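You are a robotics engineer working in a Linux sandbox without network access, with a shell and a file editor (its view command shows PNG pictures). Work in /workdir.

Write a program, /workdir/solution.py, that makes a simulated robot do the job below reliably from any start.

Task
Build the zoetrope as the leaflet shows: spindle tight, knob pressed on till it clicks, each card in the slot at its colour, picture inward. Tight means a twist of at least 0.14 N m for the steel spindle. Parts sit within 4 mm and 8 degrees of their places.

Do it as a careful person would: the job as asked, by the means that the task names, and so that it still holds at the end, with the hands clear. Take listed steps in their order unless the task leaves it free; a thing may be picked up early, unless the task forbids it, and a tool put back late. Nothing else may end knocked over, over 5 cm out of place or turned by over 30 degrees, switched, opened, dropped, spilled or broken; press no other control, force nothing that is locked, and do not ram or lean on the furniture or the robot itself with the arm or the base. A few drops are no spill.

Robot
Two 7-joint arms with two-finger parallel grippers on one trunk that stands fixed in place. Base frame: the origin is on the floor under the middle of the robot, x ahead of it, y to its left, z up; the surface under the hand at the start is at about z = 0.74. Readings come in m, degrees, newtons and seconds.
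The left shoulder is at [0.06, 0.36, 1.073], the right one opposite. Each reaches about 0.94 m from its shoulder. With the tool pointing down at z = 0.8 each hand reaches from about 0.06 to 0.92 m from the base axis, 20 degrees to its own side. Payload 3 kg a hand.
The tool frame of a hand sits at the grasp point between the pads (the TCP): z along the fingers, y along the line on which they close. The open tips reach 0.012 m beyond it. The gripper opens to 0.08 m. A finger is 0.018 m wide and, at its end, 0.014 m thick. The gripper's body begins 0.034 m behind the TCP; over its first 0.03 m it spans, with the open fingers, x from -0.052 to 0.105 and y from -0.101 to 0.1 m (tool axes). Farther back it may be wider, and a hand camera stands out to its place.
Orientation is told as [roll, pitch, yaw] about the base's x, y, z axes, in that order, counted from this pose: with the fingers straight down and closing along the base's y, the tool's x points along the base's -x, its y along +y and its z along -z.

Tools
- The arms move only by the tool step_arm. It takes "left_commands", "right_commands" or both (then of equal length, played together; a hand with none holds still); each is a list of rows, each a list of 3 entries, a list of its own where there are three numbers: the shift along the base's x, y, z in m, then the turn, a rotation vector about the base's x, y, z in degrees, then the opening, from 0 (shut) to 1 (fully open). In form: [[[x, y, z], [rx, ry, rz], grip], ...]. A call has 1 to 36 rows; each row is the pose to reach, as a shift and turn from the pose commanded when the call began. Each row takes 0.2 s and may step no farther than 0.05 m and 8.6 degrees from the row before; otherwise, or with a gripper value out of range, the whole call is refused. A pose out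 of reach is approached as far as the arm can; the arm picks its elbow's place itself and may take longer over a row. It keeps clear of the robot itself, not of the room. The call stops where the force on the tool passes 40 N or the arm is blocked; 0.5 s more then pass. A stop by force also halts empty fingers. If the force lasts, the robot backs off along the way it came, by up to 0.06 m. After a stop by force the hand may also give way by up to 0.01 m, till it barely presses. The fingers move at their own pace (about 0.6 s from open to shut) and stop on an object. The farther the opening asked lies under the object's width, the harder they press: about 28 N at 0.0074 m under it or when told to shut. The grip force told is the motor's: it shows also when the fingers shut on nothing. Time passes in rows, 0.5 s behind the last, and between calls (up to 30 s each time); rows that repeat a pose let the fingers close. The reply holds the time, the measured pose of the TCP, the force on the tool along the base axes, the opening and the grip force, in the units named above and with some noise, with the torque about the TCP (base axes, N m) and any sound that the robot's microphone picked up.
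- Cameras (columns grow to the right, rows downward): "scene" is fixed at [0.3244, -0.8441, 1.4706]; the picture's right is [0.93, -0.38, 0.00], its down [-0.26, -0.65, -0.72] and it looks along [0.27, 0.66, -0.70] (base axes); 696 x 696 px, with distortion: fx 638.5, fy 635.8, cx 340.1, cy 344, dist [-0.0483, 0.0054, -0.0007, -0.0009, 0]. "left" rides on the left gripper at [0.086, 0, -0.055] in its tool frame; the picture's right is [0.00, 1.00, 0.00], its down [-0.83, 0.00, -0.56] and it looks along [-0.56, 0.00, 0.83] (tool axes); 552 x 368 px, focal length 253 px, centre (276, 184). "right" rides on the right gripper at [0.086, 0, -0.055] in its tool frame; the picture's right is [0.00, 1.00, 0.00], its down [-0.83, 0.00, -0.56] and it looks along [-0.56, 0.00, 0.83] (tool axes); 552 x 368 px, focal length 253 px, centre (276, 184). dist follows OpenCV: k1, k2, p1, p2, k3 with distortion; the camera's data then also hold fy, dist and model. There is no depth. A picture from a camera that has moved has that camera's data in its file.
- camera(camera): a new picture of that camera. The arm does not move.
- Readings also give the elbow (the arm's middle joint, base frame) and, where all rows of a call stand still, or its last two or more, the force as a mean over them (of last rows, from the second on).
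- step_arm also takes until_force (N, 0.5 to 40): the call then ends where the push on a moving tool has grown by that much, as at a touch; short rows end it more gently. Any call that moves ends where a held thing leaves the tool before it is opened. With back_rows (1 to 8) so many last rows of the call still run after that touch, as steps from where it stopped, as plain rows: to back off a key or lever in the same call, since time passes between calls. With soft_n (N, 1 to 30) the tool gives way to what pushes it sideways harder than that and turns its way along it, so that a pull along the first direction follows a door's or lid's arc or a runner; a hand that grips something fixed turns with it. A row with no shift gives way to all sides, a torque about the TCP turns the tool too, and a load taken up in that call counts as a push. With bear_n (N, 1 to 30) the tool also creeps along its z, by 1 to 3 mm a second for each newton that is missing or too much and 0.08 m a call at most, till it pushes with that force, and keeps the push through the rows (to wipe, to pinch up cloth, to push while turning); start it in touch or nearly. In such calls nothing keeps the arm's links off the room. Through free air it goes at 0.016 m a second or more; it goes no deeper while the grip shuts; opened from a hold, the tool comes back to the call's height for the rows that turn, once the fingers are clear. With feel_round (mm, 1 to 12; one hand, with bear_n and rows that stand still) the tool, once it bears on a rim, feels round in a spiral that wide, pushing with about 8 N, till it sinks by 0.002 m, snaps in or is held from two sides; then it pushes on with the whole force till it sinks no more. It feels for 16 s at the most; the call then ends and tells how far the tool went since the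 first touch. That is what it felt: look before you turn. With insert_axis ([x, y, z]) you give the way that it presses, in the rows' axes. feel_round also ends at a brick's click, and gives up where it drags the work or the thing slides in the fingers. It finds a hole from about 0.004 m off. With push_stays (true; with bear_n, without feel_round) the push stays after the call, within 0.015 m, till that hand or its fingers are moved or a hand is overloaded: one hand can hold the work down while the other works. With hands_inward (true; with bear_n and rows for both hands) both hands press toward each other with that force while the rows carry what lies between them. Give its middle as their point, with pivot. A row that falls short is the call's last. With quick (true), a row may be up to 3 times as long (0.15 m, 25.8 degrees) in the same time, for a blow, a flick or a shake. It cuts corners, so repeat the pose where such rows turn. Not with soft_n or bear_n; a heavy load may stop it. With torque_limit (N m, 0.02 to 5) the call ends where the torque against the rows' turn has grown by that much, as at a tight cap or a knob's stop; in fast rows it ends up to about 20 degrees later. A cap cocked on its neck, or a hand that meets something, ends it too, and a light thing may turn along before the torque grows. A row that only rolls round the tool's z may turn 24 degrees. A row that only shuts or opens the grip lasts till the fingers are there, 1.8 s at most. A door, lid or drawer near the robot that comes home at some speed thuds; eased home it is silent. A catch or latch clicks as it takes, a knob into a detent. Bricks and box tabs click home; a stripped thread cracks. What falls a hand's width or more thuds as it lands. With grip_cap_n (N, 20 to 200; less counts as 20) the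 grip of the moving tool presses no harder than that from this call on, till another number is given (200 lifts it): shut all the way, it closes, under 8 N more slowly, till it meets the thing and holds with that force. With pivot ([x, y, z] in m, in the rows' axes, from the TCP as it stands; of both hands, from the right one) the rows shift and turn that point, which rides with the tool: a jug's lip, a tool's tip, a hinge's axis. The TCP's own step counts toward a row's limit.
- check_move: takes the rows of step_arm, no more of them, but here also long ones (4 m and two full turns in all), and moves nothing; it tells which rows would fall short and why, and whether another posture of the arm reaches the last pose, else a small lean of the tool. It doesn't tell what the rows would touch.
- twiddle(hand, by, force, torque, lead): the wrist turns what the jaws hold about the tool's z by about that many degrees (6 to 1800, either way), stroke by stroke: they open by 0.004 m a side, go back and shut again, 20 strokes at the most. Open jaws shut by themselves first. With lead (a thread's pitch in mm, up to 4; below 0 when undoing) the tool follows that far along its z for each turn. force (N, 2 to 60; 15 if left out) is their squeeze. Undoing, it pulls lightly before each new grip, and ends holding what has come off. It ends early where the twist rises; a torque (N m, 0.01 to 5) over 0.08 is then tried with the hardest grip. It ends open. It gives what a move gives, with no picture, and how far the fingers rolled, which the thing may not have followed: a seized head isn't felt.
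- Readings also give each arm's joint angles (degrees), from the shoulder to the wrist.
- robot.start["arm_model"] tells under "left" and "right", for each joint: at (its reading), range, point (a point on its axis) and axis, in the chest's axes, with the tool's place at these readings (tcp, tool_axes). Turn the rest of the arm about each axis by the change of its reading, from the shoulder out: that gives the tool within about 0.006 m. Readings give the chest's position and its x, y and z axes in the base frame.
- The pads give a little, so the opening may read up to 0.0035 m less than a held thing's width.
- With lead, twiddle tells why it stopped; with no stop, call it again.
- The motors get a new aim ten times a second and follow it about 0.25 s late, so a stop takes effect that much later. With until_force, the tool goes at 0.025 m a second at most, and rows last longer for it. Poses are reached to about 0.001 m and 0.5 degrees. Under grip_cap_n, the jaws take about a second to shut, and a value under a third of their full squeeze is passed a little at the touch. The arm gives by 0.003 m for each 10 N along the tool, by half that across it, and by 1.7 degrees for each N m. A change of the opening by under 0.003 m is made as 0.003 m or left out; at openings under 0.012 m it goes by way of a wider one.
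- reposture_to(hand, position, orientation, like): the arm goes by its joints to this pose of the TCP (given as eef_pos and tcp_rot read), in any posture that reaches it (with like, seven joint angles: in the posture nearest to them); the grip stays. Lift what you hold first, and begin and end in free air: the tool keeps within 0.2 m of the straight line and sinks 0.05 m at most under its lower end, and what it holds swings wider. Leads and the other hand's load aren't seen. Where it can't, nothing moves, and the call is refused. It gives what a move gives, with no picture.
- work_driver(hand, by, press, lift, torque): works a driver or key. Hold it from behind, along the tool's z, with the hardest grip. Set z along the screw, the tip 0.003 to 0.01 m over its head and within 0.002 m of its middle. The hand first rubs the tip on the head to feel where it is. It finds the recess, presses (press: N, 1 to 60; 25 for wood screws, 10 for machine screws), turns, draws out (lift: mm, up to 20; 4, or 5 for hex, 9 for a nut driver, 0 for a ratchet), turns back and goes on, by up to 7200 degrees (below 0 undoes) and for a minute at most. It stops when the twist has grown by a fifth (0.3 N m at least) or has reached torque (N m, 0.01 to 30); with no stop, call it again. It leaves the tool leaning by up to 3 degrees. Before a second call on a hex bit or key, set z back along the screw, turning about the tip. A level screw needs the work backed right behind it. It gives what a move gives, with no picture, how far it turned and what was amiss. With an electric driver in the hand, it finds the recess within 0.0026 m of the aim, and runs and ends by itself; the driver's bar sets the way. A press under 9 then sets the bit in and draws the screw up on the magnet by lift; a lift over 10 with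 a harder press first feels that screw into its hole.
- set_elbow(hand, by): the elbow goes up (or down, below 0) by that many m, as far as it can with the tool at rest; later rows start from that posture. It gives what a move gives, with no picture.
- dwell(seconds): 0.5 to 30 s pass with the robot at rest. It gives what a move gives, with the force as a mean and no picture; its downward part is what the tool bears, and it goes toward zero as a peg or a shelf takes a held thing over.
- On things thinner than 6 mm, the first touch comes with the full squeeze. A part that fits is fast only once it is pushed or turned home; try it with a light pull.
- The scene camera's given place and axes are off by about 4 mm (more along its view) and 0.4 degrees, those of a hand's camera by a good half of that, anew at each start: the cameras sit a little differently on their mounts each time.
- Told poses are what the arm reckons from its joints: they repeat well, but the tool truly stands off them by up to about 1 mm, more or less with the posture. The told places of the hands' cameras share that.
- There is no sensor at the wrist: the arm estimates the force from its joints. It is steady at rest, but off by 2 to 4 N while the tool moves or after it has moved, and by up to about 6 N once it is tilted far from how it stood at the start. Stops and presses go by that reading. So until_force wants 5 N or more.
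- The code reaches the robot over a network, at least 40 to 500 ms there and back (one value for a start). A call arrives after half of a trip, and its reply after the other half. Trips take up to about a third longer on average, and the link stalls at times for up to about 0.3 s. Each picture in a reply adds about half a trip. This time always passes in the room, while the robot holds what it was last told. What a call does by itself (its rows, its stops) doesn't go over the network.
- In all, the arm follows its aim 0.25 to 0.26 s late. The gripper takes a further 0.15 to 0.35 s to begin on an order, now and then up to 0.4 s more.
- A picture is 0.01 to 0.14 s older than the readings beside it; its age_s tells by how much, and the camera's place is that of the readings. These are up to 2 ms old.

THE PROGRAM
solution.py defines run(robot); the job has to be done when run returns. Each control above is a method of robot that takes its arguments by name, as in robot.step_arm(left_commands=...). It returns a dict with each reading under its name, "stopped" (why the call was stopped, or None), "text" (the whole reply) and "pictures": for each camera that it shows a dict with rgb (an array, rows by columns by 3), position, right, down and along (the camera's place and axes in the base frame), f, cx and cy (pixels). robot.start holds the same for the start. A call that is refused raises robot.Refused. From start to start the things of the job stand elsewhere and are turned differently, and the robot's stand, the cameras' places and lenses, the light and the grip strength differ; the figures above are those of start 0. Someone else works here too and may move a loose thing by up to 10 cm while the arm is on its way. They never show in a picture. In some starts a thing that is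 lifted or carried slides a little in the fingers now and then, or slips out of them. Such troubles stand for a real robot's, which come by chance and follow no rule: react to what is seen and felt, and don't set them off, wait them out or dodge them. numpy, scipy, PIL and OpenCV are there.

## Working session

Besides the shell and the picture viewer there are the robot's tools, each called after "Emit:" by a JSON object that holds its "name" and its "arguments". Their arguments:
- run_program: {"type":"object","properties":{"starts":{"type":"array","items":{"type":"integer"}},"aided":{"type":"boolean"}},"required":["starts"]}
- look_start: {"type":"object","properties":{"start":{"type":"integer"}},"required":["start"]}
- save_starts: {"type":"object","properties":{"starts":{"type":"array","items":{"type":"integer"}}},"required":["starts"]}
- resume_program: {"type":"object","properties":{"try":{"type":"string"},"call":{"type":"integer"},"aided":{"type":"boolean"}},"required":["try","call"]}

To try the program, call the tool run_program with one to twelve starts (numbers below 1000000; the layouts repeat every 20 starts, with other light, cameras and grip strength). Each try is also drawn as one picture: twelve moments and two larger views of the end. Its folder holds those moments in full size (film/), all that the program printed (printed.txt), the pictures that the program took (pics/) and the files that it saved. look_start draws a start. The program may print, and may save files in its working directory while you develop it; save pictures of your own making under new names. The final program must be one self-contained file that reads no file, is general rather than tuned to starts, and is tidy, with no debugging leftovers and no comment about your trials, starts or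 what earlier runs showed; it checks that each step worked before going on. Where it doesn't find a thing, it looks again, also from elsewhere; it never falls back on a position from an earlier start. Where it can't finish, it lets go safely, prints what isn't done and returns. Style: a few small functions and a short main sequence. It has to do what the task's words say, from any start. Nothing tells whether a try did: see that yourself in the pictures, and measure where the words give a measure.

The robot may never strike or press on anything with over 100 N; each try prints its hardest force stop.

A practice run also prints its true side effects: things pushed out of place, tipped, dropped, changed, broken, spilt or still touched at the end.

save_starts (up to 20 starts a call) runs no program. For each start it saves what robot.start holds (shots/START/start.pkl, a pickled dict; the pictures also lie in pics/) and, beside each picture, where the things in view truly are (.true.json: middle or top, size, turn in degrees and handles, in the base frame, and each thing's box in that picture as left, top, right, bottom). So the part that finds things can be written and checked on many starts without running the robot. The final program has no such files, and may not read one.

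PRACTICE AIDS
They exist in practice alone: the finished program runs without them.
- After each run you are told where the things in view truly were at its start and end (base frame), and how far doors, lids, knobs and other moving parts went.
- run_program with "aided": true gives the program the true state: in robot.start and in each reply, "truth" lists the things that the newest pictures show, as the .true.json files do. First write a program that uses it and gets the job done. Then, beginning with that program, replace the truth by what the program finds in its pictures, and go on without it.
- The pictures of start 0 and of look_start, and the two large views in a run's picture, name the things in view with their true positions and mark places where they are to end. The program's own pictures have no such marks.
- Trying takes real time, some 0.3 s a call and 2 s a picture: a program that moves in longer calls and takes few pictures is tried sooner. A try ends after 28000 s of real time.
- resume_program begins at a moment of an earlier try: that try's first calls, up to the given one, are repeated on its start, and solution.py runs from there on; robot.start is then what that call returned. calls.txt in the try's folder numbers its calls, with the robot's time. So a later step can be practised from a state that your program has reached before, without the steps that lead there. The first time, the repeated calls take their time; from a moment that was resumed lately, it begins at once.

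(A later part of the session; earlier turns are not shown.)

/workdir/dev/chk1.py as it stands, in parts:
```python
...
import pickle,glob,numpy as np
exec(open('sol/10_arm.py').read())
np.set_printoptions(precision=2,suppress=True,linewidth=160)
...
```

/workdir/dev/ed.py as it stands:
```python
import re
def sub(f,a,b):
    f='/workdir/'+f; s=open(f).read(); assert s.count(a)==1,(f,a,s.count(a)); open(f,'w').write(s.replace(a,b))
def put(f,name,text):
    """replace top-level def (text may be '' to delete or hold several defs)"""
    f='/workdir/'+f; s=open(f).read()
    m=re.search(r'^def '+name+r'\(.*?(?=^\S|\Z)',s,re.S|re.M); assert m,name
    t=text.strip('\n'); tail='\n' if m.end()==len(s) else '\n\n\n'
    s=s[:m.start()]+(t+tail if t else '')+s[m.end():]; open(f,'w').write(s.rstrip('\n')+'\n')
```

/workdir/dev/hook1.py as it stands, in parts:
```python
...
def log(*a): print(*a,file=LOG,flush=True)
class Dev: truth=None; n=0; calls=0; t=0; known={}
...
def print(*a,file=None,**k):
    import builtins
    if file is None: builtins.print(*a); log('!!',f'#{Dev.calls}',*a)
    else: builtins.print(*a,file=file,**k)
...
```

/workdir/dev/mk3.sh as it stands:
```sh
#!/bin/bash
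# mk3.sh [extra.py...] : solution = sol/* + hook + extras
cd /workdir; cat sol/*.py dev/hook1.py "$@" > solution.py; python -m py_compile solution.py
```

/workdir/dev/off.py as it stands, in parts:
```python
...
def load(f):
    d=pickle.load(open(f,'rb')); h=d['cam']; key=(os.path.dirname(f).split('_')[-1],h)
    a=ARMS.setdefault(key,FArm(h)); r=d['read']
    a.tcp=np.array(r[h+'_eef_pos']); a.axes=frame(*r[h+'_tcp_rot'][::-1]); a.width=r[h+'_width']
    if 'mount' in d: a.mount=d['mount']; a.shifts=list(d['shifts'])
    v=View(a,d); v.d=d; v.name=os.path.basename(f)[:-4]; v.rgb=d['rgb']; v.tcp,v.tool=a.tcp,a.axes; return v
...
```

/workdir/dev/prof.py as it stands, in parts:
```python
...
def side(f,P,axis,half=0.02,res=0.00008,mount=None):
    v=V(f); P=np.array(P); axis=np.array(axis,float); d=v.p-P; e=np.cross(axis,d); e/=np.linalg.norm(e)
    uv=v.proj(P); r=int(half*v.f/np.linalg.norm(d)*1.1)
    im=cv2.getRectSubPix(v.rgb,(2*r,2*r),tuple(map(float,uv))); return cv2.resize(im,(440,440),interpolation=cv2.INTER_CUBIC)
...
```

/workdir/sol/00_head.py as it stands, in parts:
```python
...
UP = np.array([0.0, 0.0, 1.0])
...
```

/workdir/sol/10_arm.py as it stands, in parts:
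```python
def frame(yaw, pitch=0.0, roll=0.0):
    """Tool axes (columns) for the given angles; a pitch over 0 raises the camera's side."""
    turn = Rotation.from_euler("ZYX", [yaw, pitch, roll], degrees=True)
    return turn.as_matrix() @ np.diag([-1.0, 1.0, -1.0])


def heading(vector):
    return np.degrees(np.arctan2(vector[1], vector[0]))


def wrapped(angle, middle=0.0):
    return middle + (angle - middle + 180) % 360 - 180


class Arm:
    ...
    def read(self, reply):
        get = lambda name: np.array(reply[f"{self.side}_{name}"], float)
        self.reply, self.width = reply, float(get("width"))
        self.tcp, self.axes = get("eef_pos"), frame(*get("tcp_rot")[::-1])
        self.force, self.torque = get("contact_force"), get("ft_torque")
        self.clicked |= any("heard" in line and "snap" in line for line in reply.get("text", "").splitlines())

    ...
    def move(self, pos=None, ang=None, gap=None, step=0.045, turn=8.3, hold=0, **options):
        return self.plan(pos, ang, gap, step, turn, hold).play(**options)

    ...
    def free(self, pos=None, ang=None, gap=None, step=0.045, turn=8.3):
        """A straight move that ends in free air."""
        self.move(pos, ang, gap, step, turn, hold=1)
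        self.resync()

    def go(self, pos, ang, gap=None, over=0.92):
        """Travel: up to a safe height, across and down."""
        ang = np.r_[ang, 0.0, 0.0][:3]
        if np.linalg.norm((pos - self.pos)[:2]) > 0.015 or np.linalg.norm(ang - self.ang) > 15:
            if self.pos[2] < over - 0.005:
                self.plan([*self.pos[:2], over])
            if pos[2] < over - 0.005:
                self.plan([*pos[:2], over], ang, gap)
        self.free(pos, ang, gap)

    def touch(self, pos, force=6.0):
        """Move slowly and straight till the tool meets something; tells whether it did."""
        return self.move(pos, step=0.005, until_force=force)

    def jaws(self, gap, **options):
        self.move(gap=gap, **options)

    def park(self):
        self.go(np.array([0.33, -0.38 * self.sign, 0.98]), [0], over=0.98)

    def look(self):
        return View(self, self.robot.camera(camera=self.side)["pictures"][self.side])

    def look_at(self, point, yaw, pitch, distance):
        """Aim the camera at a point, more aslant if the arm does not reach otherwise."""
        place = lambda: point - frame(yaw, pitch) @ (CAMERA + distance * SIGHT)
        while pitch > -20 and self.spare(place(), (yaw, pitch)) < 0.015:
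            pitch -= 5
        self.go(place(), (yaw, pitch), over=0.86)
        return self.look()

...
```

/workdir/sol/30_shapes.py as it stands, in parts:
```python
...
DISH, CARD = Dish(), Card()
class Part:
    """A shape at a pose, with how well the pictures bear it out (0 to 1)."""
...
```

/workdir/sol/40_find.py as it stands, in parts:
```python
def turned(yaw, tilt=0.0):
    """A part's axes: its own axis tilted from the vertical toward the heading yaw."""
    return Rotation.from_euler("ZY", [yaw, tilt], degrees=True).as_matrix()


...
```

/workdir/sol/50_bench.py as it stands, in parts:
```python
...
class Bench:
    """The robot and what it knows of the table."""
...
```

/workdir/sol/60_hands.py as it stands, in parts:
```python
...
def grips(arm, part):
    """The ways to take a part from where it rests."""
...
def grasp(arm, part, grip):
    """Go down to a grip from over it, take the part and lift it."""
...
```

```bash
cd /workdir; cat > /tmp/a.py <<'E'
import glob,pickle,numpy as np,os
np.set_printoptions(precision=2,suppress=True,linewidth=200)
for run in ('022_start4','022_start13','022_start18'):
    print(run); last={}
    for f in sorted(glob.glob(f'/workdir/runs/{run}/p[0-9]*.pkl')):
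        r=pickle.load(open(f,'rb'))['read']
        for h in ('left','right'):
            q=np.array(r[h+'_joint angles'])
            if h not in last or abs(q[2]-last[h][2])>22:
                print('  ',os.path.basename(f)[:-4][:26].ljust(26),h[0],np.array(r[h+'_eef_pos']),np.array(r[h+'_tcp_rot']).round(),q.round().astype(int)); last[h]=q
E
python /tmp/a.py; python - <<'E'
import pickle
s=pickle.load(open('/workdir/shots/0/start.pkl','rb')); m=s['arm_model']
print({k:(v if k!='joints' else '') for k,v in m['right'].items()} if isinstance(m['right'],dict) else m['right'])
print(m['right'].get('joints'))
E
```

```text
022_start4
   p000_right_sweep           l [0.33 0.38 0.98] [0. 0. 0.] [ -2 -47  -3 174  -2  54  -2]
   p000_right_sweep           r [ 0.44 -0.49  0.99] [ 0. -0.  0.] [ -4 -20 -16 152  -7  47 -14]
   p004_right_sweep           r [ 0.44 -0.05  0.99] [0. 0. 0.] [ 24  -4  15 136   1  48  38]
   p006_left_sweep            r [ 0.33 -0.38  0.98] [0. 0. 0.] [  3 -47  -8 173  -8  54   1]
   p013_right_calibrate       r [ 0.65 -0.03  0.86] [-0.  0. 94.] [ 10  40  22  96 -19  48 -53]
   p019_left_calibrate        l [ 0.65 -0.03  0.86] [ -0.   0. -98.] [ 14  45  24  87 -22  52 -53]
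   p022_right_inspect         r [ 0.52 -0.13  0.86] [  0. -10. -11.] [-94 -25 127 138  34  23  17]
   p027_right_hand_over       l [0.37 0.31 1.  ] [  0. -25. -22.] [-52 -98  63 174  88  91 -66]
   p032_left_over_base        l [ 0.65 -0.03  0.87] [ -0. -11.  77.] [-99 -74 109  80  58  74  86]
   p040_right_tighten_spindle r [ 0.65 -0.03  0.9 ] [  0.  -0. 175.] [ -23   66   73   92  -65   74 -113]
   p064_left_fetch_card       r [ 0.33 -0.38  0.98] [-0.  0.  0.] [-133   72  124  169  -54   79   38]
   p065_left_fit_card         l [ 0.73 -0.01  0.92] [  0.   0. -76.] [ -4  68  62  62 -57  78 -27]
   p079_left_fetch_card       l [0.46 0.28 0.87] [ -0.   0. -83.] [-82  46  87 149 -66  52 -26]
   p082_left_fetch_card       l [0.58 0.36 0.87] [ 0. -0. 96.] [-48  21  46 132 -26  36 114]
   p085_left_fetch_card       l [0.66 0.23 0.87] [-0. -0. 97.] [ -8  29  21 112 -16  42 119]
   p087_left_fit_card         l [ 0.58 -0.01  0.93] [  -0.    0. -107.] [ -5  32  45 106 -28  53 -54]
   p090_left_sweep            l [0.46 0.41 0.99] [ -0.  -0. -15.] [-19 -18  12 151   5  47 -26]
022_start13
   p000_right_sweep           l [0.33 0.38 0.98] [0. 0. 0.] [ -1 -47  -4 174  -3  54  -2]
   p000_right_sweep           r [ 0.44 -0.49  0.99] [ 0. -0.  0.] [ -6 -19 -13 152  -6  47 -15]
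   p004_right_sweep           r [ 0.44 -0.05  0.99] [0. 0. 0.] [ 22  -4  18 136   2  48  38]
   p006_left_sweep            r [ 0.33 -0.38  0.98] [ 0.  0. -0.] [  1 -47  -6 174  -6  54   0]
   p013_right_calibrate       r [0.59 0.01 0.86] [-0.  0. 99.] [ 10  36  26 105 -22  45 -51]
   p019_left_calibrate        l [0.6  0.01 0.86] [ -0.   0. -98.] [ 10  34  25 106 -20  44 -52]
   p022_right_inspect         r [ 0.5  -0.27  0.86] [  0. -10. -26.] [-91 -20 112 151  36  18  15]
   p023_right_inspect         r [ 0.51 -0.31  0.86] [ -0. -10.  44.] [-124   -8  134  150   38   19  -68]
   p026_right_over_base       r [0.6  0.01 0.87] [  -0.    0. -126.] [-129  -34  162  104   14   44 -209]
022_start18
   p000_right_sweep           l [0.33 0.38 0.98] [0. 0. 0.] [ -2 -47  -3 173  -3  54  -2]
   p000_right_sweep           r [ 0.44 -0.49  0.99] [0. 0. 0.] [  8 -21 -27 152 -13  48  -9]
   p004_right_sweep           r [ 0.44 -0.05  0.99] [-0.  0.  0.] [ 39  -4   0 136   0  48  39]
   p023_left_calibrate        l [0.64 0.01 0.86] [ -0.   0. -96.] [ 10  40  24  96 -20  48 -53]
   p026_right_inspect         r [ 0.54 -0.2   0.86] [  0. -10. -20.] [-14  15  29 139 -35  23  66]
   p027_right_inspect         r [ 0.56 -0.24  0.86] [  0. -10.  50.] [-46  23  53 140 -30  22 -19]
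   p038_right_tighten_spindle r [0.64 0.01 0.9 ] [ -0.   0. 178.] [   8   40   30   92  -23   54 -132]
   p055_right_hand_over       r [ 0.5  -0.02  1.04] [90. -0.  0.] [-60  67  90 138  65  22 -51]
   p056_left_hand_over        l [0.5  0.   1.04] [ 111.   90. -160.] [-35  15  58 135 101  67  32]
   p057_left_over_base        r [ 0.33 -0.38  0.98] [ 0. -0. -0.] [-151   56  141  172  -36   63   23]
   p074_right_show_card       r [ 0.42 -0.05  1.06] [ -0. -40.  65.] [-85  40 114 154 -51  14   6]
   p078_left_fetch_card       l [0.56 0.39 0.87] [-0. -0. 80.] [-33  13  28 137 -12  31  85]
   p082_left_fit_card         l [0.56 0.01 0.92] [  0.   0. -87.] [-13  34  52 111 -34  52 -30]
   p084_left_fetch_card       l [0.75 0.3  0.87] [ 0.  0. 84.] [ -8  39  16  92 -13  50  96]
   p085_left_fit_card         l [0.57 0.05 0.92] [   0.   -0. -117.] [-19  33  55 114 -35  51 -63]
   p101_left_sweep            l [0.58 0.53 0.99] [  0.  -0. -30.] [-48   6  30 125  -4  50 -45]
{'at': [13.74, 0.46, 4.19, 121.8, 0.01, 57.66, 17.97], 'range': [[-164.0, 164.0], [-99.0, 99.0], [-164.0, 164.0], [6.0, 174.0], [-164.0, 164.0], [-33.0, 179.0], [-209.0, 119.0]], 'point': [[0.06, -0.36, 0.0], [0.06, -0.36, 0.0], [0.0624, -0.3594, 0.316], [0.1409, -0.334, 0.3153], [0.4918, -0.2204, 0.1801], [0.4918, -0.2204, 0.1801], [0.5756, -0.1932, 0.0733]], 'axis': [[0.0, 0.0, 1.0], [-0.2375, 0.9714, 0.0], [0.0077, 0.0019, 1.0], [-0.3078, 0.9515, 0.0006], [0.8045, 0.2606, -0.5337], [-0.3076, 0.9515, 0.0008], [0.0011, 0.0012, -1.0]], 'slides': [False, False, False, False, False, False, False], 'tcp': [0.5757, -0.1931, -0.0267], 'tool_axes': [[-1.0, 0.0009, -0.0011], [0.0009, 1.0, 0.0012], [0.0011, 0.0012, -1.0]]}
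None
```

```bash
cd /workdir; cat > dev/topdown.py <<'E'
import pickle,sys,numpy as np,cv2,json
def top(s,z=.74,res=.004):
    st=pickle.load(open(f'/workdir/shots/{s}/start.pkl','rb')); p=st['pictures']['scene']
    xs=np.arange(1.15,0.0,-res); ys=np.arange(.95,-.85,-res); X,Y=np.meshgrid(xs,ys,indexing='ij'); P=np.dstack([X,Y,0*X+z])-p['position']
    R=np.array([p['right'],p['down'],p['along']]); L=P@R.T; u=L[...,0]/L[...,2]; v=L[...,1]/L[...,2]; r2=u*u+v*v; k=p.get('dist',[0]*5); d=1+k[0]*r2+k[1]*r2*r2
    im=cv2.remap(np.ascontiguousarray(p['rgb'][...,::-1]),np.float32(p['f']*u*d+p['cx']),np.float32(p.get('fy',p['f'])*v*d+p['cy']),cv2.INTER_LINEAR)
    for x in (.3,.4): im[int((1.15-x)/res),::4]=(0,255,0)
    for y in (-.5,0,.5): im[::4,int((.95-y)/res)]=(0,255,0)
    cv2.putText(im,str(s),(3,15),0,.6,(0,255,255),2); return im
ims=[top(s) for s in map(int,sys.argv[1:])]
cv2.imwrite('/workdir/v/top.png',np.vstack([np.hstack(ims[i:i+3]) for i in range(0,len(ims),3)]))
E
python dev/topdown.py 0 1 2 3 4 5 6 7 8 9 10 11
```

```text
(no output)
```

View /workdir/v/top.png

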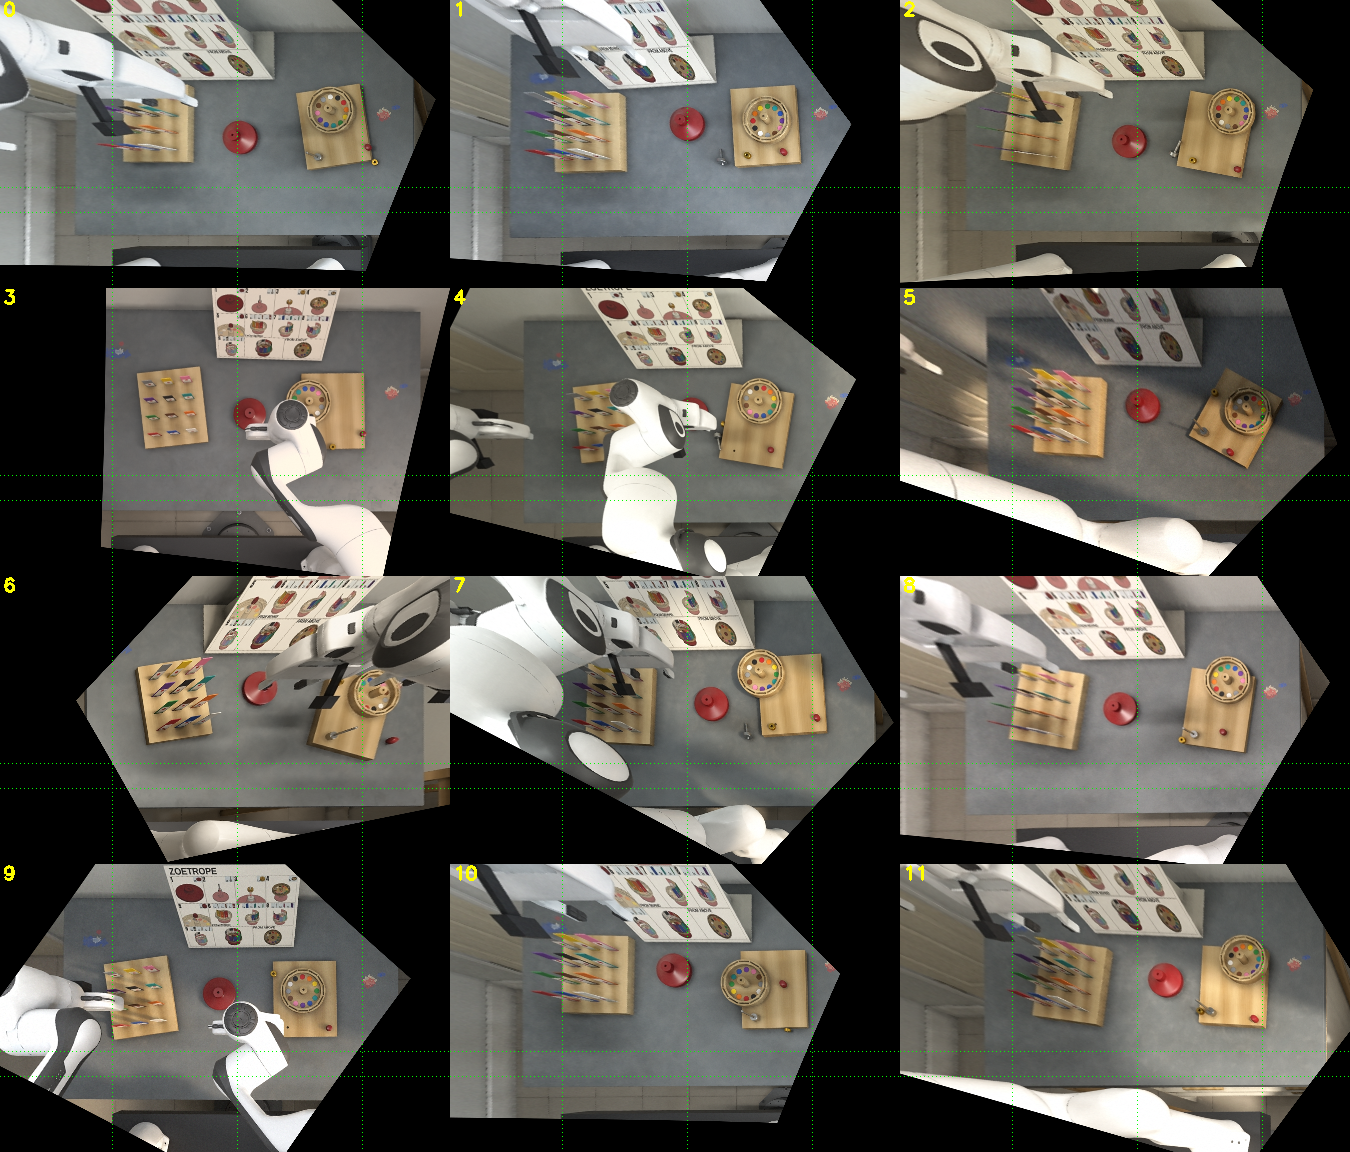

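```bash
cd /workdir; cat > /tmp/e.py <<'E'
exec(open('/workdir/dev/ed.py').read())
f='sol/10_arm.py'
sub(f,'''        self.force, self.torque = get("contact_force"), get("ft_torque")
''','''        self.force, self.torque, self.joints = get("contact_force"), get("ft_torque"), get("joint angles")
''')
sub(f,'''    def go(self, pos, ang, gap=None, over=0.92):
        """Travel: up to a safe height, across and down."""
        ang = np.r_[ang, 0.0, 0.0][:3]
        if np.linalg.norm((pos - self.pos)[:2]) > 0.015 or np.linalg.norm(ang - self.ang) > 15:
''','''    def swing(self, pos, ang):
        """Go by the joints to a pose high over the table, in the arm's natural posture."""
        bearing, ang = heading(pos - self.shoulder), np.r_[ang, 0.0, 0.0][:3]
        like = [bearing * self.sign, 20, 0, 120, 0, 50, (bearing - ang[0]) * self.sign]
        self.read(self.robot.reposture_to(hand=self.side, position=list(pos), orientation=list(ang[::-1]), like=like))
        self.pos, self.rot, self.ang = self.tcp, self.axes, ang

    def unwind(self, twist=80):
        """Bring the arm back to its natural posture if its upper part has twisted out of it."""
        if abs(self.joints[2]) > twist:
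            self.free([*self.pos[:2], max(self.pos[2], 1.03)])
            self.swing(self.pos, self.ang)

    def go(self, pos, ang, gap=None, over=0.92):
        """Travel: up to a safe height, across and down."""
        ang = np.r_[ang, 0.0, 0.0][:3]
        if np.linalg.norm((pos - self.pos)[:2]) > 0.015 or np.linalg.norm(ang - self.ang) > 15:
            self.unwind()
''')
sub(f,"np.array([0.33, -0.38 * self.sign, 0.98])","np.array([0.38, -0.38 * self.sign, 0.98])")
E
python /tmp/e.py
cat > dev/x1.py <<'E'
def T(n): return next((t for t in Dev.truth if t['name'].startswith(n) or t['name'].endswith(n)),None)
def st(a,tag): log(tag,a.side[0],'t',Dev.t,a.tcp,np.array(a.reply[a.side+'_tcp_rot']),a.joints.round(),'w',a.width,'F',a.force)
def tc(n): t=T(n); return t and (t['centre'],t['yaw'],t['tilt'],t['size'])
def _run(robot):
    b=Dev.bench=Bench(robot); L,R=b.left,b.right
    def tr(f,*a):
        try: f(*a)
        except (Mishap,robot.Refused) as e: log('ERR',repr(e)[:300])
    L.park(); st(L,'park'); R.park(); st(R,'park')
    m=np.array([.57,-.27,.765])
    for y in (-26,44): R.look_at(m,y,-10,.19); st(R,'look')
    tr(R.unwind); st(R,'unwound'); log(R.reply['text'][:600])
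    for g,t,sign in ((R,L,1),(L,R,-1)):
        for giving,taking in (((0,0,0),(-90*sign,-102,0)),((180*sign,0,0),None),((0,0,90*sign),(90*sign,90,0))):
            tr(g.swing,np.array([.5,-.02*sign,1.04]),giving); st(g,'give')
            if taking:
                way=frame(*taking)[:,2]; p=np.array([.5,0.02*sign,1.025])
                tr(t.swing,p-.11*way,taking); st(t,'take'); tr(t.free,p-.02*way); st(t,'take2'); tr(t.free,p-.11*way)
                tr(t.swing,np.array([.42,.38*sign,1.04]),[0]); st(t,'back')
        tr(g.swing,np.array([.42,-.38*sign,1.04]),[0]); st(g,'back')
    L.go(np.array([.5,.3,.98]),[0]); L.look()
    t=T('red zoe'); c=Part(CARD,np.r_[t['centre'][:2],.83],turned(t['yaw']+90)); g=grips(L,c)[0]
    L.go(g.pos+.05*UP,g.ang,g.gap); grasp(L,c,g)
    L.go(np.array([.45,.1,.86]),(90,30,0)); L.go(np.array([.45,.1,.83]),(90,0,25)); L.jaws(.05); L.held=None
    L.go(np.array([.42,.1,.95]),[0],.08); L.look(); log(tc('red zoe'))
    t=T('red zoe'); p=np.array(t['centre']); log(t)
    # drag test
    yaw=wrapped(t['yaw'],0); yaw=yaw-180*round(yaw/180)
    L.go(np.r_[p[:2],.77],[yaw],.025); L.look(); L.touch(np.r_[p[:2],.748],5); st(L,'touch')
    L.move(L.pos+[0,.08,0],step=.01,bear_n=4); st(L,'drag'); log(tc('red zoe'))
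    L.move(ang=[yaw+40],turn=4,bear_n=4); st(L,'turn'); log(tc('red zoe'))
    L.pos=L.tcp; L.free(L.tcp+.05*UP); L.look(); log(tc('red zoe'))
    t=T('red zoe'); p=np.array(t['centre'])
    yaw=t['yaw']+90; yaw=yaw-180*round(yaw/180)
    L.go(np.r_[p[:2],.77],[yaw],.05); L.look(); L.touch(np.r_[p[:2],.746],5); st(L,'touch'); L.move(L.pos+.0005*UP)
    L.jaws(0.0,grip_cap_n=20); st(L,'pinch'); log(L.reply['left_grasp_force'],tc('red zoe'))
    tr(L.free,L.pos+.03*UP); st(L,'lift'); log(tc('red zoe')); L.look()
    L.jaws(0.0,grip_cap_n=200); st(L,'hard'); log(L.reply['left_grasp_force'],tc('red zoe')); L.look()
    L.touch(L.pos-.035*UP,5); L.jaws(.06); L.free(L.pos+.1*UP); L.look(); log(T('red zoe'))
E
dev/mk3.sh dev/x1.py
```

```text
(no output)
```

Emit:
{"name": "run_program", "arguments": {"starts": [1], "aided": true}}

```text
start 1: the program crashed; ended at 144 s after 62 calls; force stops 1, the hardest at 40 N; side effects: zoetrope red is still touched; picture: runs/023_start1/film.png
truly, at the start (base frame, m): zoetrope foot middle [0.659, -0.01, 0.757], turned -41.0 degrees; brass bearing ring middle [0.525, -0.258, 0.763], turned -75.0 degrees; red zoetrope card middle [0.516, 0.434, 0.788], turned -89.0 degrees; orange zoetrope card middle [0.585, 0.291, 0.788], turned -89.0 degrees; yellow zoetrope card middle [0.715, 0.366, 0.788], turned -89.0 degrees; green zoetrope card middle [0.582, 0.435, 0.788], turned -89.0 degrees; teal zoetrope card middle [0.651, 0.293, 0.788], turned -89.0 degrees; blue zoetrope card middle [0.517, 0.362, 0.788], turned -89.0 degrees; purple zoetrope card middle [0.648, 0.437, 0.788], turned -89.0 degrees; pink zoetrope card middle [0.717, 0.294, 0.788], turned -89.0 degrees; brown zoetrope card middle [0.583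, 0.363, 0.788], turned -89.0 degrees; grey zoetrope card middle [0.714, 0.438, 0.788], turned -89.0 degrees; white zoetrope card middle [0.519, 0.29, 0.788], turned -89.0 degrees; black zoetrope card middle [0.649, 0.365, 0.788], turned -89.0 degrees; slotted zoetrope dish middle [0.657, -0.335, 0.773], turned 0.0 degrees; steel spindle middle [0.526, -0.148, 0.751], turned -24.0 degrees
truly, at the end (base frame, m): zoetrope foot middle [0.659, -0.01, 0.757], turned -41.0 degrees; brass bearing ring middle [0.525, -0.258, 0.763], turned -75.0 degrees; red zoetrope card middle [0.456, 0.135, 0.741], turned 86.0 degrees; orange zoetrope card middle [0.584, 0.291, 0.788], turned -89.0 degrees; teal zoetrope card middle [0.65, 0.293, 0.788], turned -89.0 degrees; brown zoetrope card middle [0.583, 0.363, 0.788], turned -89.0 degrees; white zoetrope card middle [0.518, 0.29, 0.788], turned -89.0 degrees; slotted zoetrope dish middle [0.657, -0.335, 0.773], turned 0.0 degrees; steel spindle middle [0.526, -0.148, 0.751], turned -24.0 degrees; spindle knob middle [0.535, -0.397, 0.767], turned -87.0 degrees; zoetrope card board middle [0.623, 0.364, 0.749], turned -89.0 degrees; zoetrope parts board middle [0.643, -0.321, 0.749], turned -87.0 degrees
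Traceback (most recent call last):
  File "solution.py", line 1337, in run
    try: _run(Dev.robot)
         ~~~~^^^^^^^^^^^
  File "solution.py", line 1379, in _run
    L.touch(L.pos-.035*UP,5); L.jaws(.06); L.free(L.pos+.1*UP); L.look(); log(T('red zoe'))
    ~~~~~~~^^^^^^^^^^^^^^^^^
  File "solution.py", line 157, in touch
    return self.move(pos, step=0.005, until_force=force)
           ~~~~~~~~~^^^^^^^^^^^^^^^^^^^^^^^^^^^^^^^^^^^^
  File "solution.py", line 118, in move
    return self.plan(pos, ang, gap, step, turn, hold).play(**options)
           ~~~~~~~~~~~~~~~~~~~~~~~~~~~~~~~~~~~~~~~~~~~~~~~^^^^^^^^^^^
  File "solution.py", line 114, in play
    raise Mishap(f"the {self.side} arm " + (stopped or "does not reach"))
<run_path>.Mishap: the left arm stopped in row 10 (left hand): the force on the tool passed its limit at 40 N (the readings are from after the stop); the commanded pose is now the measured one
```

```bash
cd /workdir; cut -c1-220 runs/023_start1/log.txt | grep -v "^ *File\|~~~\|^    " | head -70; grep "text\|REACH\|STOP" runs/023_start1/log.txt | cut -c1-300
```

```text
park l t 1.6 [0.38   0.3799 0.9804] [ 0.  -0.1  0. ] [ -6. -34.   3. 166.   2.  48.  -5.] w 0.0801 F [-1.2 -3.1 -1.6]
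park r t 4.4 [ 0.3802 -0.3803  0.9801] [0.1 0.  0. ] [  3. -34.  -7. 166.  -5.  48.   0.] w 0.0801 F [-2.7  1.   0.5]
look r t 6.8 [ 0.5355 -0.2529  0.8625] [  0.   -9.9 -26.1] [  7.  10.   4. 144. -22.  19.  58.] w 0.0801 F [-0.6  2.4  1.8]
look r t 10.0 [ 0.5419 -0.2967  0.8624] [ 0.1 -9.9 43.9] [-24.  12.  30. 145.   2.  17. -41.] w 0.0801 F [-1.1  2.1  0.2]
unwound r t 10.0 [ 0.5419 -0.2967  0.8624] [ 0.1 -9.9 43.9] [-24.  12.  30. 145.   2.  17. -41.] w 0.0801 F [-1.1  2.1  0.2]
t: 10.0
left_eef_pos: [0.3802, 0.3799, 0.9804]
left_tcp_rot: [0.0, -0.1, 0.0]
left_contact_force: [-2.3, -0.5, 1.6]
left_ft_torque: [0.0, -0.17, 0.04]
left_width: 0.0801
left_grasp_force: 0.0
left_joint angles: [-6.0, -34.1, 2.7, 165.8, 2.1, 48.3, -5.1]
left_elbow: [-0.0479, 0.345, 1.381]
right_eef_pos: [0.5419, -0.2967, 0.8624]
right_tcp_rot: [0.1, -9.9, 43.9]
right_contact_force: [-1.1, 2.1, 0.2]
right_ft_torque: [-0.1, 0.07, -0.33]
right_width: 0.0801
right_grasp_force: 0.2
right_joint angles: [-23.9, 11.5, 29.6, 145.4, 2.4, 16.9, -41.4]
right_elbow: [0.198, -0.3771, 1.3679]
right joints al
give r t 12.9 [ 0.4999 -0.0193  1.0399] [ 0.1 -0.2  0. ] [ 40.   3.  -2. 120.   0.  57.  38.] w 0.0801 F [-1.7  1.9  1.8]
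take l t 17.2 [0.5002 0.1277 1.0025] [179.2 -78.   90.9] [ -59.   34.   62.  139.   82.   75. -155.] w 0.0801 F [ 1.  -2.3  0.9]
take2 l t 18.8 [0.4997 0.0395 1.0204] [179.5 -78.   90.4] [ -49.   35.   66.  136.   92.   67. -157.] w 0.0801 F [0.7 0.  0.2]
back l t 24.4 [0.4196 0.3797 1.0405] [-0.1  0.   0.2] [ -4. -32.   0. 154.   0.  57.  -3.] w 0.0801 F [-0.1 -1.6  0.2]
give r t 29.4 [ 0.4999 -0.0197  1.0398] [ -0.1   0.  179.9] [  33.    3.    5.  119.   -0.   57. -142.] w 0.0801 F [-1.1  0.8  2.5]
give r t 33.1 [ 0.4997 -0.0201  1.0398] [90.1  0.2  0. ] [120. -64. -90. 138.  68.  24. -53.] w 0.0801 F [1.3 0.5 0.3]
take l t 36.0 [0.5005 0.1304 1.0249] [-48.  90.  42.] [-29.   8.  33. 141.  91.  85.  32.] w 0.0801 F [ 0.8 -1.3  0. ]
take2 l t 37.6 [0.4997 0.0395 1.0246] [-55.9  90.   34. ] [-21.  11.  38. 138. 100.  76.  31.] w 0.0801 F [ 0.3 -1.8  1.1]
back l t 42.1 [0.4198 0.3799 1.0404] [-0.2  0.   0. ] [ -4. -32.   0. 154.   0.  57.  -4.] w 0.0801 F [-1.7 -0.5  0.4]
back r t 46.4 [ 0.4202 -0.3806  1.0398] [ 0.  -0.2  0.1] [ -3. -32.   0. 154.   0.  57.  -3.] w 0.0801 F [-0.6 -0.3  1.2]
give l t 48.7 [0.4998 0.0193 1.0399] [-0.1  0.  -0.1] [ 39.   3.  -2. 119.   0.  57.  38.] w 0.0801 F [-1.5 -2.5  2.4]
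take r t 53.1 [ 0.5002 -0.1279  1.0022] [-179.3  -78.1  -90.7] [ -59.   34.   62.  139.   82.   75. -155.] w 0.0801 F [2.1 0.6 0.5]
take2 r t 54.7 [ 0.4996 -0.0392  1.021 ] [-179.8  -78.1  -90.2] [ -49.   35.   66.  136.   92.   67. -157.] w 0.0801 F [ 1.5 -1.4  0.5]
back r t 60.6 [ 0.4201 -0.3801  1.0402] [0.  0.  0.1] [ -3. -32.   0. 154.   0.  57.  -3.] w 0.0801 F [-0.5  1.4  0.5]
give l t 65.6 [0.4999 0.0198 1.0399] [  0.   -0.1 179.9] [  32.    3.    6.  119.   -0.   58. -142.] w 0.0801 F [-1.3 -1.8  0.2]
give l t 69.1 [0.4996 0.0195 1.0399] [-89.9   0.4  -0.1] [120. -65. -90. 138.  68.  24. -52.] w 0.0801 F [-0.7  0.  -0.4]
take r t 72.1 [ 0.4997 -0.1302  1.0246] [-138.4   90.   131.6] [-29.   8.  33. 141.  91.  85.  32.] w 0.0801 F [0.  1.  0.2]
take2 r t 73.7 [ 0.5001 -0.04    1.0255] [-164.2   90.   105.8] [-22.  11.  38. 138. 100.  76.  32.] w 0.0801 F [ 1.7 -0.3  1. ]
back r t 78.2 [ 0.4197 -0.38    1.0401] [0.1 0.2 0.2] [ -4. -31.   0. 154.   0.  58.  -4.] w 0.0801 F [-1.6  1.7  0.2]
back l t 82.5 [0.4201 0.3804 1.0396] [-0.2 -0.1  0.1] [ -3. -32.   0. 154.   0.  57.  -3.] w 0.0801 F [-1.9 -3.3  2.1]
   #36 p2 shut_on card [0.516 0.434 0.83 ] s0.00 err[-1.  0. -0.] tilt1 w0.0018 ang[-89.   0.   0.] held[ 0.3 -0.  -5.9]
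([0.455, 0.099, 0.741], 89.0, 90, [0.036, 0.002, 0.084])
{'name': 'red zoetrope card', 'centre': [0.455, 0.099, 0.741], 'size': [0.036, 0.002, 0.084], 'yaw': 89.0, 'tilt': 90, 'foot_top_z': [0.74, 0.742]}
touch l t 118.1 [0.4548 0.0993 0.7545] [ 0.   0.1 89.2] [-85. -48. 128. 133.  73.  38.  74.] w 0.0249 F [-2.5 -0.9  1.3]
drag l t 120.9 [0.455  0.1792 0.7522] [ 0.   0.1 89.2] [-90. -46. 126. 139.  78.  36.  62.] w 0.0249 F [-1.4 -3.3  2.4]
([0.456, 0.135, 0.741], 87.0, 90, [0.036, 0.002, 0.084])
turn l t 123.9 [0.4553 0.1793 0.7521] [  0.    0.  129.1] [-87. -49. 124. 139.  80.  40. 101.] w 0.0249 F [-0.9 -3.1  4. ]
([0.456, 0.135, 0.741], 87.0, 90, [0.036, 0.002, 0.084])
([0.456, 0.135, 0.741], 87.0, 90, [0.036, 0.002, 0.084])
touch l t 136.1 [0.4558 0.1345 0.7521] [ 0.   0.  -2.8] [-103.  -36.  142.  138.   60.   24.  -16.] w 0.0499 F [ 0.5 -0.6 -0.3]
pinch l t 138.7 [0.4562 0.1349 0.7521] [ 0.1  0.  -2.8] [-103.  -36.  142.  138.   60.   24.  -16.] w 0.0352 F [ 0.4 -0.9  0.2]
16.7 ([0.456, 0.135, 0.741], 87.0, 90, [0.036, 0.002, 0.084])
lift l t 139.7 [0.4553 0.1357 0.7821] [ 0.1  0.  -2.8] [-98. -31. 136. 140.  54.  26. -12.] w 0.0352 F [-1.6 -1.3  0.9]
([0.455, 0.136, 0.772], 87.0, 90, [0.036, 0.002, 0.084])
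hard l t 141.2 [0.4558 0.1352 0.7822] [ 0.1  0.  -2.8] [-98. -31. 136. 140.  54.  26. -11.] w 0.0348 F [-0.9 -1.2  0.4]
42.2 ([0.456, 0.135, 0.772], 87.0, 90, [0.036, 0.002, 0.084])
Traceback (most recent call last):
<run_path>.Mishap: the left arm stopped in row 10 (left hand): the force on the tool passed its limit at 40 N (the readings are from after the stop); the commanded pose is now the measured one

      STOP 62 stopped in row 10 (left hand): the force on the tool passed its limit at 40 N (the readings are from after the stop); the commanded pose is now the measured one
```

View /workdir/runs/023_start1/film.png

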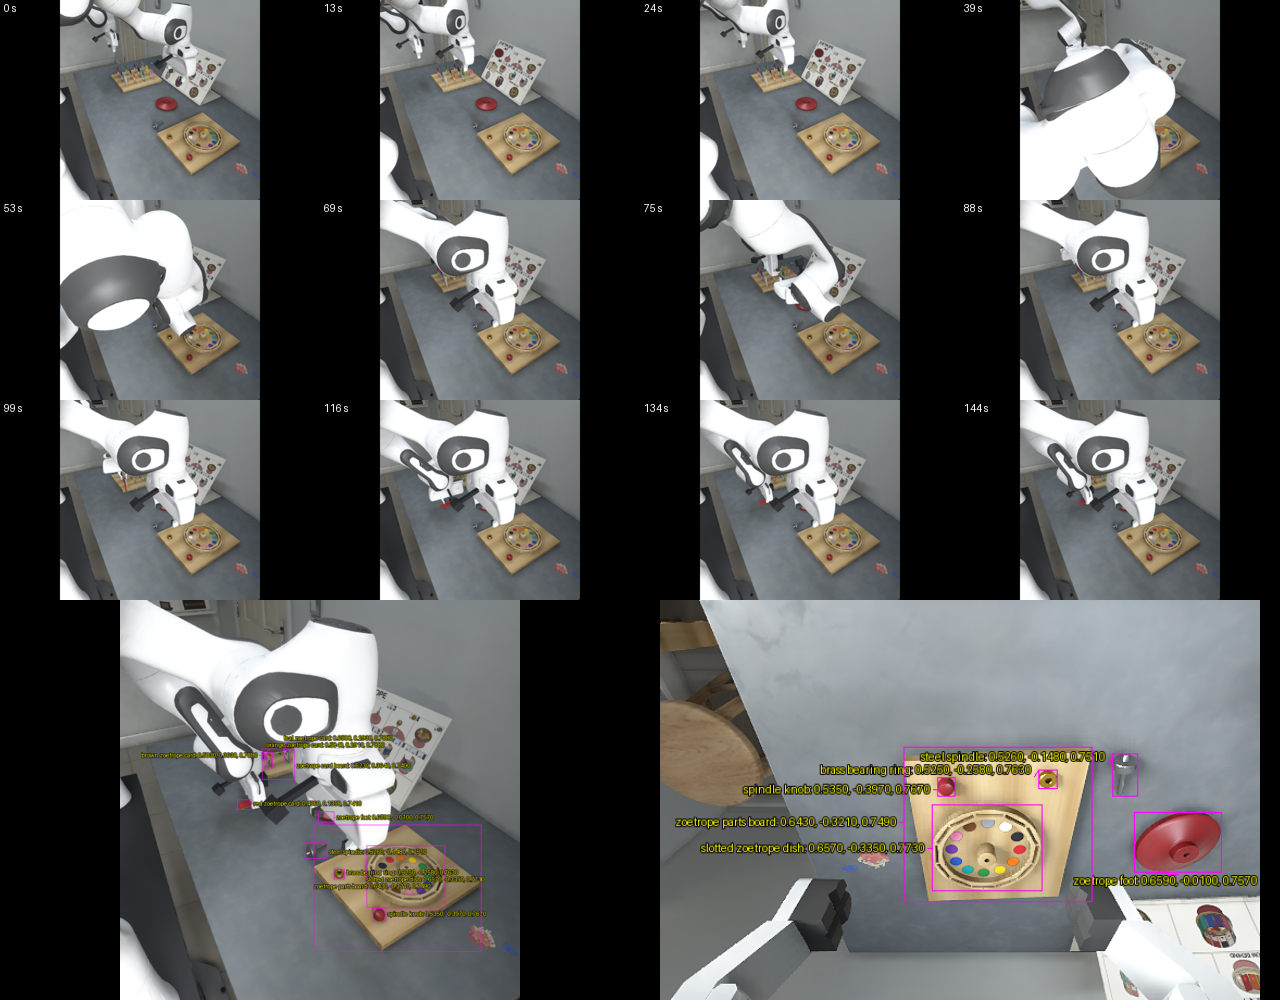

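```bash
cd /workdir; grep -n -A16 "== knob" runs/022_start8/log.txt | cut -c1-230; grep -n -A14 "== knob" runs/022_start4/log.txt | cut -c1-230
```

```text
74:== knob #190 t337.2 real513
75-   #194 p48 inspect knob [ 0.5312 -0.3548  0.767 ] s0.82
76-   #199 p49 shut_on knob [ 0.5313 -0.3548  0.767 ] s0.82 w0.0228 ang[0. 0. 0.] held[0.4 0.  9.1]
77-   #200 p50 regard 0 -> knob [ 0.5313 -0.355   0.767 ] s0.00 0.58 d [0. 0. 0.] pitch -0.1
78-   #203 p51 regard 0 -> knob [0.637  0.061  0.8847] s0.00 0.58 d [0. 0. 0.] pitch -0.1
79-   #203 p51 watch_base dish [0.6368 0.0619 0.798 ] s0.75 err[0.8 0.9 0. ] tilt0
80-      text 207 ['the right tool went since the first touch: [-0.0003, -0.0003, -0.009]'] None
81-      STOP 207 stopped in row 3 (right hand): it sank and bears again, or is held from two sides; the commanded pose is now the measured one
82-   #208 p51 lower knob [0.6368 0.0612 0.8388] s0.00 above0.8 F[0.4 1.1 2.4]
83-== click #210 t367.6 real559
84-      . 211 free r [0.6361, 0.0618, 0.9103] [-0.1, 0.1, 36.1] w 0.0 F [1.4, -0.3, -0.6] T -0.14 [-48.0, 137.0]
85-   #212 p52 watch_base dish [0.6371 0.0619 0.798 ] s0.72 err[1.1 0.9 0. ] tilt0
86-      . 213 free r [0.6373, 0.0619, 0.869] [-0.1, 0.1, 36.1] w 0.0 F [1.4, 1.7, 0.7] T 0.17 [-48.0, 137.0]
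87-      . 214 press_knob r [0.6377, 0.0625, 0.8599] [-0.1, 0.0, 36.1] w 0.0 F [-4.4, -3.7, 17.5] T 0.27 [-48.0, 137.0]
88-      . 215 free r [0.6372, 0.062, 0.9094] [-0.1, 0.0, 36.1] w 0.04 F [0.9, 0.6, -0.1] T 0.0 [-48.0, 137.0]
89-!! #215 click: the knob does not click
90-      . 216 free r [0.6372, 0.0619, 0.9093] [-0.1, 0.0, 36.1] w 0.0 F [0.7, 0.9, 0.0] T 0.0 [-48.0, 137.0]
97:== knob #232 t456.7 real717
98-   #236 p58 inspect knob [ 0.5044 -0.3451  0.767 ] s0.79
99-   #241 p59 shut_on knob [ 0.5044 -0.3451  0.767 ] s0.80 w0.0227 ang[0. 0. 0.] held[ 0.3 -0.   9. ]
100-   #242 p60 regard 0 -> knob [ 0.5044 -0.3451  0.767 ] s0.00 0.57 d [0. 0. 0.] pitch 0.3
101-   #245 p61 regard 0 -> knob [ 0.6521 -0.0283  0.8853] s0.00 0.57 d [0. 0. 0.] pitch 0.3
102-   #245 p61 watch_base dish [ 0.6526 -0.0278  0.798 ] s0.74 err[0.6 0.2 0. ] tilt0
103-      text 249 ['the right tool went since the first touch: [-0.0003, -0.0002, -0.0085]'] None
104-      STOP 249 stopped in row 3 (right hand): it sank and bears again, or is held from two sides; the commanded pose is now the measured one
105-   #250 p61 lower knob [ 0.6524 -0.0278  0.8391] s0.00 above1.1 F[-1.4 -0.4  4.3]
106-== click #252 t491.8 real775
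107-      . 253 free r [0.6532, -0.0279, 0.9095] [0.1, 0.0, 29.1] w 0.0 F [-0.3, 1.0, -0.2] T 0.08 [-175.0, 107.0]
108-   #254 p62 watch_base dish [ 0.6525 -0.0279  0.798 ] s0.72 err[0.5 0.1 0. ] tilt0
109-      . 255 free r [0.6521, -0.0279, 0.8688] [0.1, 0.1, 29.1] w 0.0 F [-0.5, 0.0, 0.1] T -0.1 [-175.0, 107.0]
110-      text 256 ['heard: snap'] snap
111-      . 256 press_knob r [0.6525, -0.0276, 0.8591] [0.1, 0.0, 29.0] w 0.0 F [-5.1, -4.5, 22.2] T -0.06 [-175.0, 107.0]
```

```bash
cd /workdir; grep "press_knob" runs/022_start8/log.txt | cut -c1-200; grep -A8 "== click" runs/022_start18/log.txt | cut -c1-200; grep -B4 "== click" runs/022_start18/log.txt | cut -c1-200; grep -n -i "snap" runs/0{16,17,20,21}*/log.txt | head
cat > dev/x2.py <<'E'
RESUME=('022_start8',210)
def st(a,tag): log(tag,a.side[0],'t',Dev.t,a.tcp,'cmd',a.pos[2].round(4),'w',a.width,'F',a.force,a.reply['stopped'],a.reply.get('heard'))
def _run(robot):
    b=Bench(robot); a=b.right; a.read(robot.start)
    a.free(np.array([.6368,.0615,.869]),gap=0.0)
    for z in (.862,.860,.858,.856,.854,.852,.851,.850,.849,.848):
        try: a.move([.6368,.0615,z],step=.001,hold=3); st(a,z)
        except Mishap as e: log(e); break
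    a.free([.6368,.0615,.91],gap=.04); a.look()
E
dev/mk3.sh dev/x2.py
```

```text
      . 214 press_knob r [0.6377, 0.0625, 0.8599] [-0.1, 0.0, 36.1] w 0.0 F [-4.4, -3.7, 17.5] T 0.27 [-48.0, 137.0]
      . 219 press_knob r [0.6368, 0.0625, 0.86] [-0.1, -0.1, 36.1] w 0.0 F [-3.9, -3.2, 18.1] T 0.14 [-48.0, 137.0]
      . 224 press_knob r [0.6374, 0.0626, 0.8597] [0.4, -0.1, 36.2] w 0.0 F [-3.1, -1.6, 17.0] T 0.21 [-48.0, 137.0]
      . 229 press_knob r [0.6372, 0.0628, 0.8599] [0.2, 0.0, 36.2] w 0.0 F [-2.7, -1.8, 16.8] T 0.21 [-48.0, 137.0]
      . 234 press_knob r [0.6374, 0.0624, 0.86] [-0.3, -0.2, 36.2] w 0.0 F [-4.7, -2.9, 17.9] T 0.21 [-48.0, 137.0]
== click #239 t519.9 real765
      . 240 free l [0.642, 0.012, 0.9099] [0.2, 0.0, -30.9] w 0.0 F [-0.5, 1.6, -1.6] T 0.12 [-131.0, 130.0]
   #241 p58 watch_base dish [0.6427 0.012  0.798 ] s0.73 err[ 0.7 -0.   0. ] tilt0
      . 242 free l [0.6425, 0.0124, 0.8691] [0.2, -0.1, -30.9] w 0.0 F [0.2, 0.5, -2.4] T 0.17 [-131.0, 130.0]
      . 243 press_knob l [0.6427, 0.0119, 0.8597] [-0.2, -0.1, -30.9] w 0.0 F [-4.6, 5.0, 16.8] T 0.24 [-131.0, 130.0]
      text 244 ['heard: snap'] snap
      . 244 free l [0.642, 0.0122, 0.9103] [-0.2, -0.2, -30.9] w 0.0399 F [-0.6, 0.5, -2.2] T 0.1 [-131.0, 130.0]
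   #245 p59 watch_base dish [0.6427 0.0119 0.798 ] s0.73 err[ 0.7 -0.1  0. ] tilt0
== red #245 t530.2 real781
   #232 p57 watch_base dish [0.6426 0.0121 0.798 ] s0.75 err[0.6 0.1 0. ] tilt0
      text 236 ['the left tool went since the first touch: [-0.0008, 0.0002, 0.0002]'] None
      STOP 236 stopped in row 3 (left hand): it sank and bears again, or is held from two sides; the commanded pose is now the measured one
   #237 p57 lower knob [0.6416 0.0123 0.8391] s0.00 above1.1 F[-0.2  1.6 -0.2]
== click #239 t519.9 real765
runs/016_start19/log.txt:25:press t 466.6 [0.5852 0.007  0.8473] err [ 0.2 -0.2  8. ] [-0.2 -0.4 -0.1] F [-4.1  1.7 20.6] w 0.0224 [('spindle ', [0.585, 0.007, 0.838], -163.0, 0), ('slotted ', [0.585, 0.007, 0.813], -3.0, 0)] ['heard: snap']
runs/020_start1/log.txt:89:      text 297 ['heard: snap']
runs/020_start8/log.txt:71:      text 219 ['the right tool went since the first touch: [0.0013, 0.0017, -0.0121]', 'heard: snap']
```

Emit:
{"name": "resume_program", "arguments": {"try": "022_start8", "call": 210, "aided": true}}

```text
start 8: the program ran to its end; ended at 389 s after 13 calls; force stops 0; side effects: none; picture: runs/024_start8/film.png
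truly, at the start (base frame, m): zoetrope foot middle [0.635, 0.064, 0.757], turned -48.0 degrees; brass bearing ring middle [0.503, -0.194, 0.763], turned -103.0 degrees; red zoetrope card middle [0.552, 0.433, 0.788], turned -100.0 degrees; orange zoetrope card middle [0.591, 0.28, 0.788], turned -100.0 degrees; yellow zoetrope card middle [0.734, 0.327, 0.788], turned -100.0 degrees; green zoetrope card middle [0.617, 0.422, 0.788], turned -100.0 degrees; teal zoetrope card middle [0.656, 0.268, 0.788], turned -100.0 degrees; blue zoetrope card middle [0.539, 0.362, 0.788], turned -100.0 degrees; purple zoetrope card middle [0.682, 0.41, 0.788], turned -100.0 degrees; pink zoetrope card middle [0.721, 0.257, 0.788], turned -100.0 degrees; brown zoetrope card middle [0.604, 0.351, 0.788], turned -100.0 degrees; grey zoetrope card middle [0.747, 0.398, 0.788], turned -100.0 degrees; white zoetrope card middle [0.526, 0.292, 0.788], turned -100.0 degrees; black zoetrope card middle [0.669, 0.339, 0.788], turned -100.0 degrees; slotted zoetrope dish middle [0.73, -0.376, 0.773], turned 32.0 degrees; steel spindle middle [0.522, -0.244, 0.786], turned -99.0 degrees
truly, at the end (base frame, m): zoetrope foot middle [0.636, 0.061, 0.757], turned -48.0 degrees; red zoetrope card middle [0.552, 0.433, 0.788], turned -100.0 degrees; orange zoetrope card middle [0.591, 0.28, 0.788], turned -100.0 degrees; yellow zoetrope card middle [0.734, 0.327, 0.788], turned -100.0 degrees; green zoetrope card middle [0.617, 0.422, 0.788], turned -100.0 degrees; teal zoetrope card middle [0.656, 0.268, 0.788], turned -100.0 degrees; blue zoetrope card middle [0.539, 0.362, 0.788], turned -100.0 degrees; purple zoetrope card middle [0.682, 0.41, 0.788], turned -100.0 degrees; pink zoetrope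 card middle [0.721, 0.257, 0.788], turned -100.0 degrees; brown zoetrope card middle [0.604, 0.351, 0.788], turned -100.0 degrees; grey zoetrope card middle [0.747, 0.398, 0.788], turned -100.0 degrees; white zoetrope card middle [0.526, 0.292, 0.788], turned -100.0 degrees; black zoetrope card middle [0.669, 0.339, 0.788], turned -100.0 degrees; slotted zoetrope dish middle [0.637, 0.062, 0.813], turned 68.0 degrees; spindle knob middle [0.636, 0.061, 0.838], turned 80.0 degrees; zoetrope leaflet middle [0.934, 0.019, 0.873], turned -90.0 degrees
```

```bash
cd /workdir; cut -c1-200 runs/024_start8/log.txt
```

```text
0.862 r t 371.6 [0.6367 0.0613 0.8623] cmd 0.862 w 0.0 F [1.3 0.5 0.7] None None
0.86 r t 373.5 [0.6369 0.0613 0.8603] cmd 0.86 w 0.0 F [0.3 1.7 1.5] None None
0.858 r t 375.5 [0.637  0.0614 0.8603] cmd 0.858 w 0.0 F [-0.2  1.4  4.6] None None
0.856 r t 377.5 [0.637  0.0615 0.8602] cmd 0.856 w 0.0 F [-1.9  0.4  8.6] None None
0.854 r t 379.4 [0.6371 0.0616 0.8601] cmd 0.854 w 0.0 F [-3.3 -0.3 12.2] None None
0.852 r t 381.4 [0.6371 0.0617 0.86  ] cmd 0.852 w 0.0 F [-4.4 -1.1 16. ] None None
0.851 r t 382.9 [0.6372 0.0618 0.8599] cmd 0.851 w 0.0 F [-4.9 -1.6 17.5] None None
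      text 219 ['heard: snap'] snap
0.85 r t 384.5 [0.6371 0.062  0.8591] cmd 0.85 w 0.0 F [-5.6 -2.6 19.2] None snap
0.849 r t 386.1 [0.6372 0.0622 0.8591] cmd 0.849 w 0.0 F [-5.2 -2.6 20.8] None None
0.848 r t 387.7 [0.6371 0.0622 0.8591] cmd 0.848 w 0.0 F [-3.9 -1.3 21.6] None None
end 388.8 223 29.329617261886597
```

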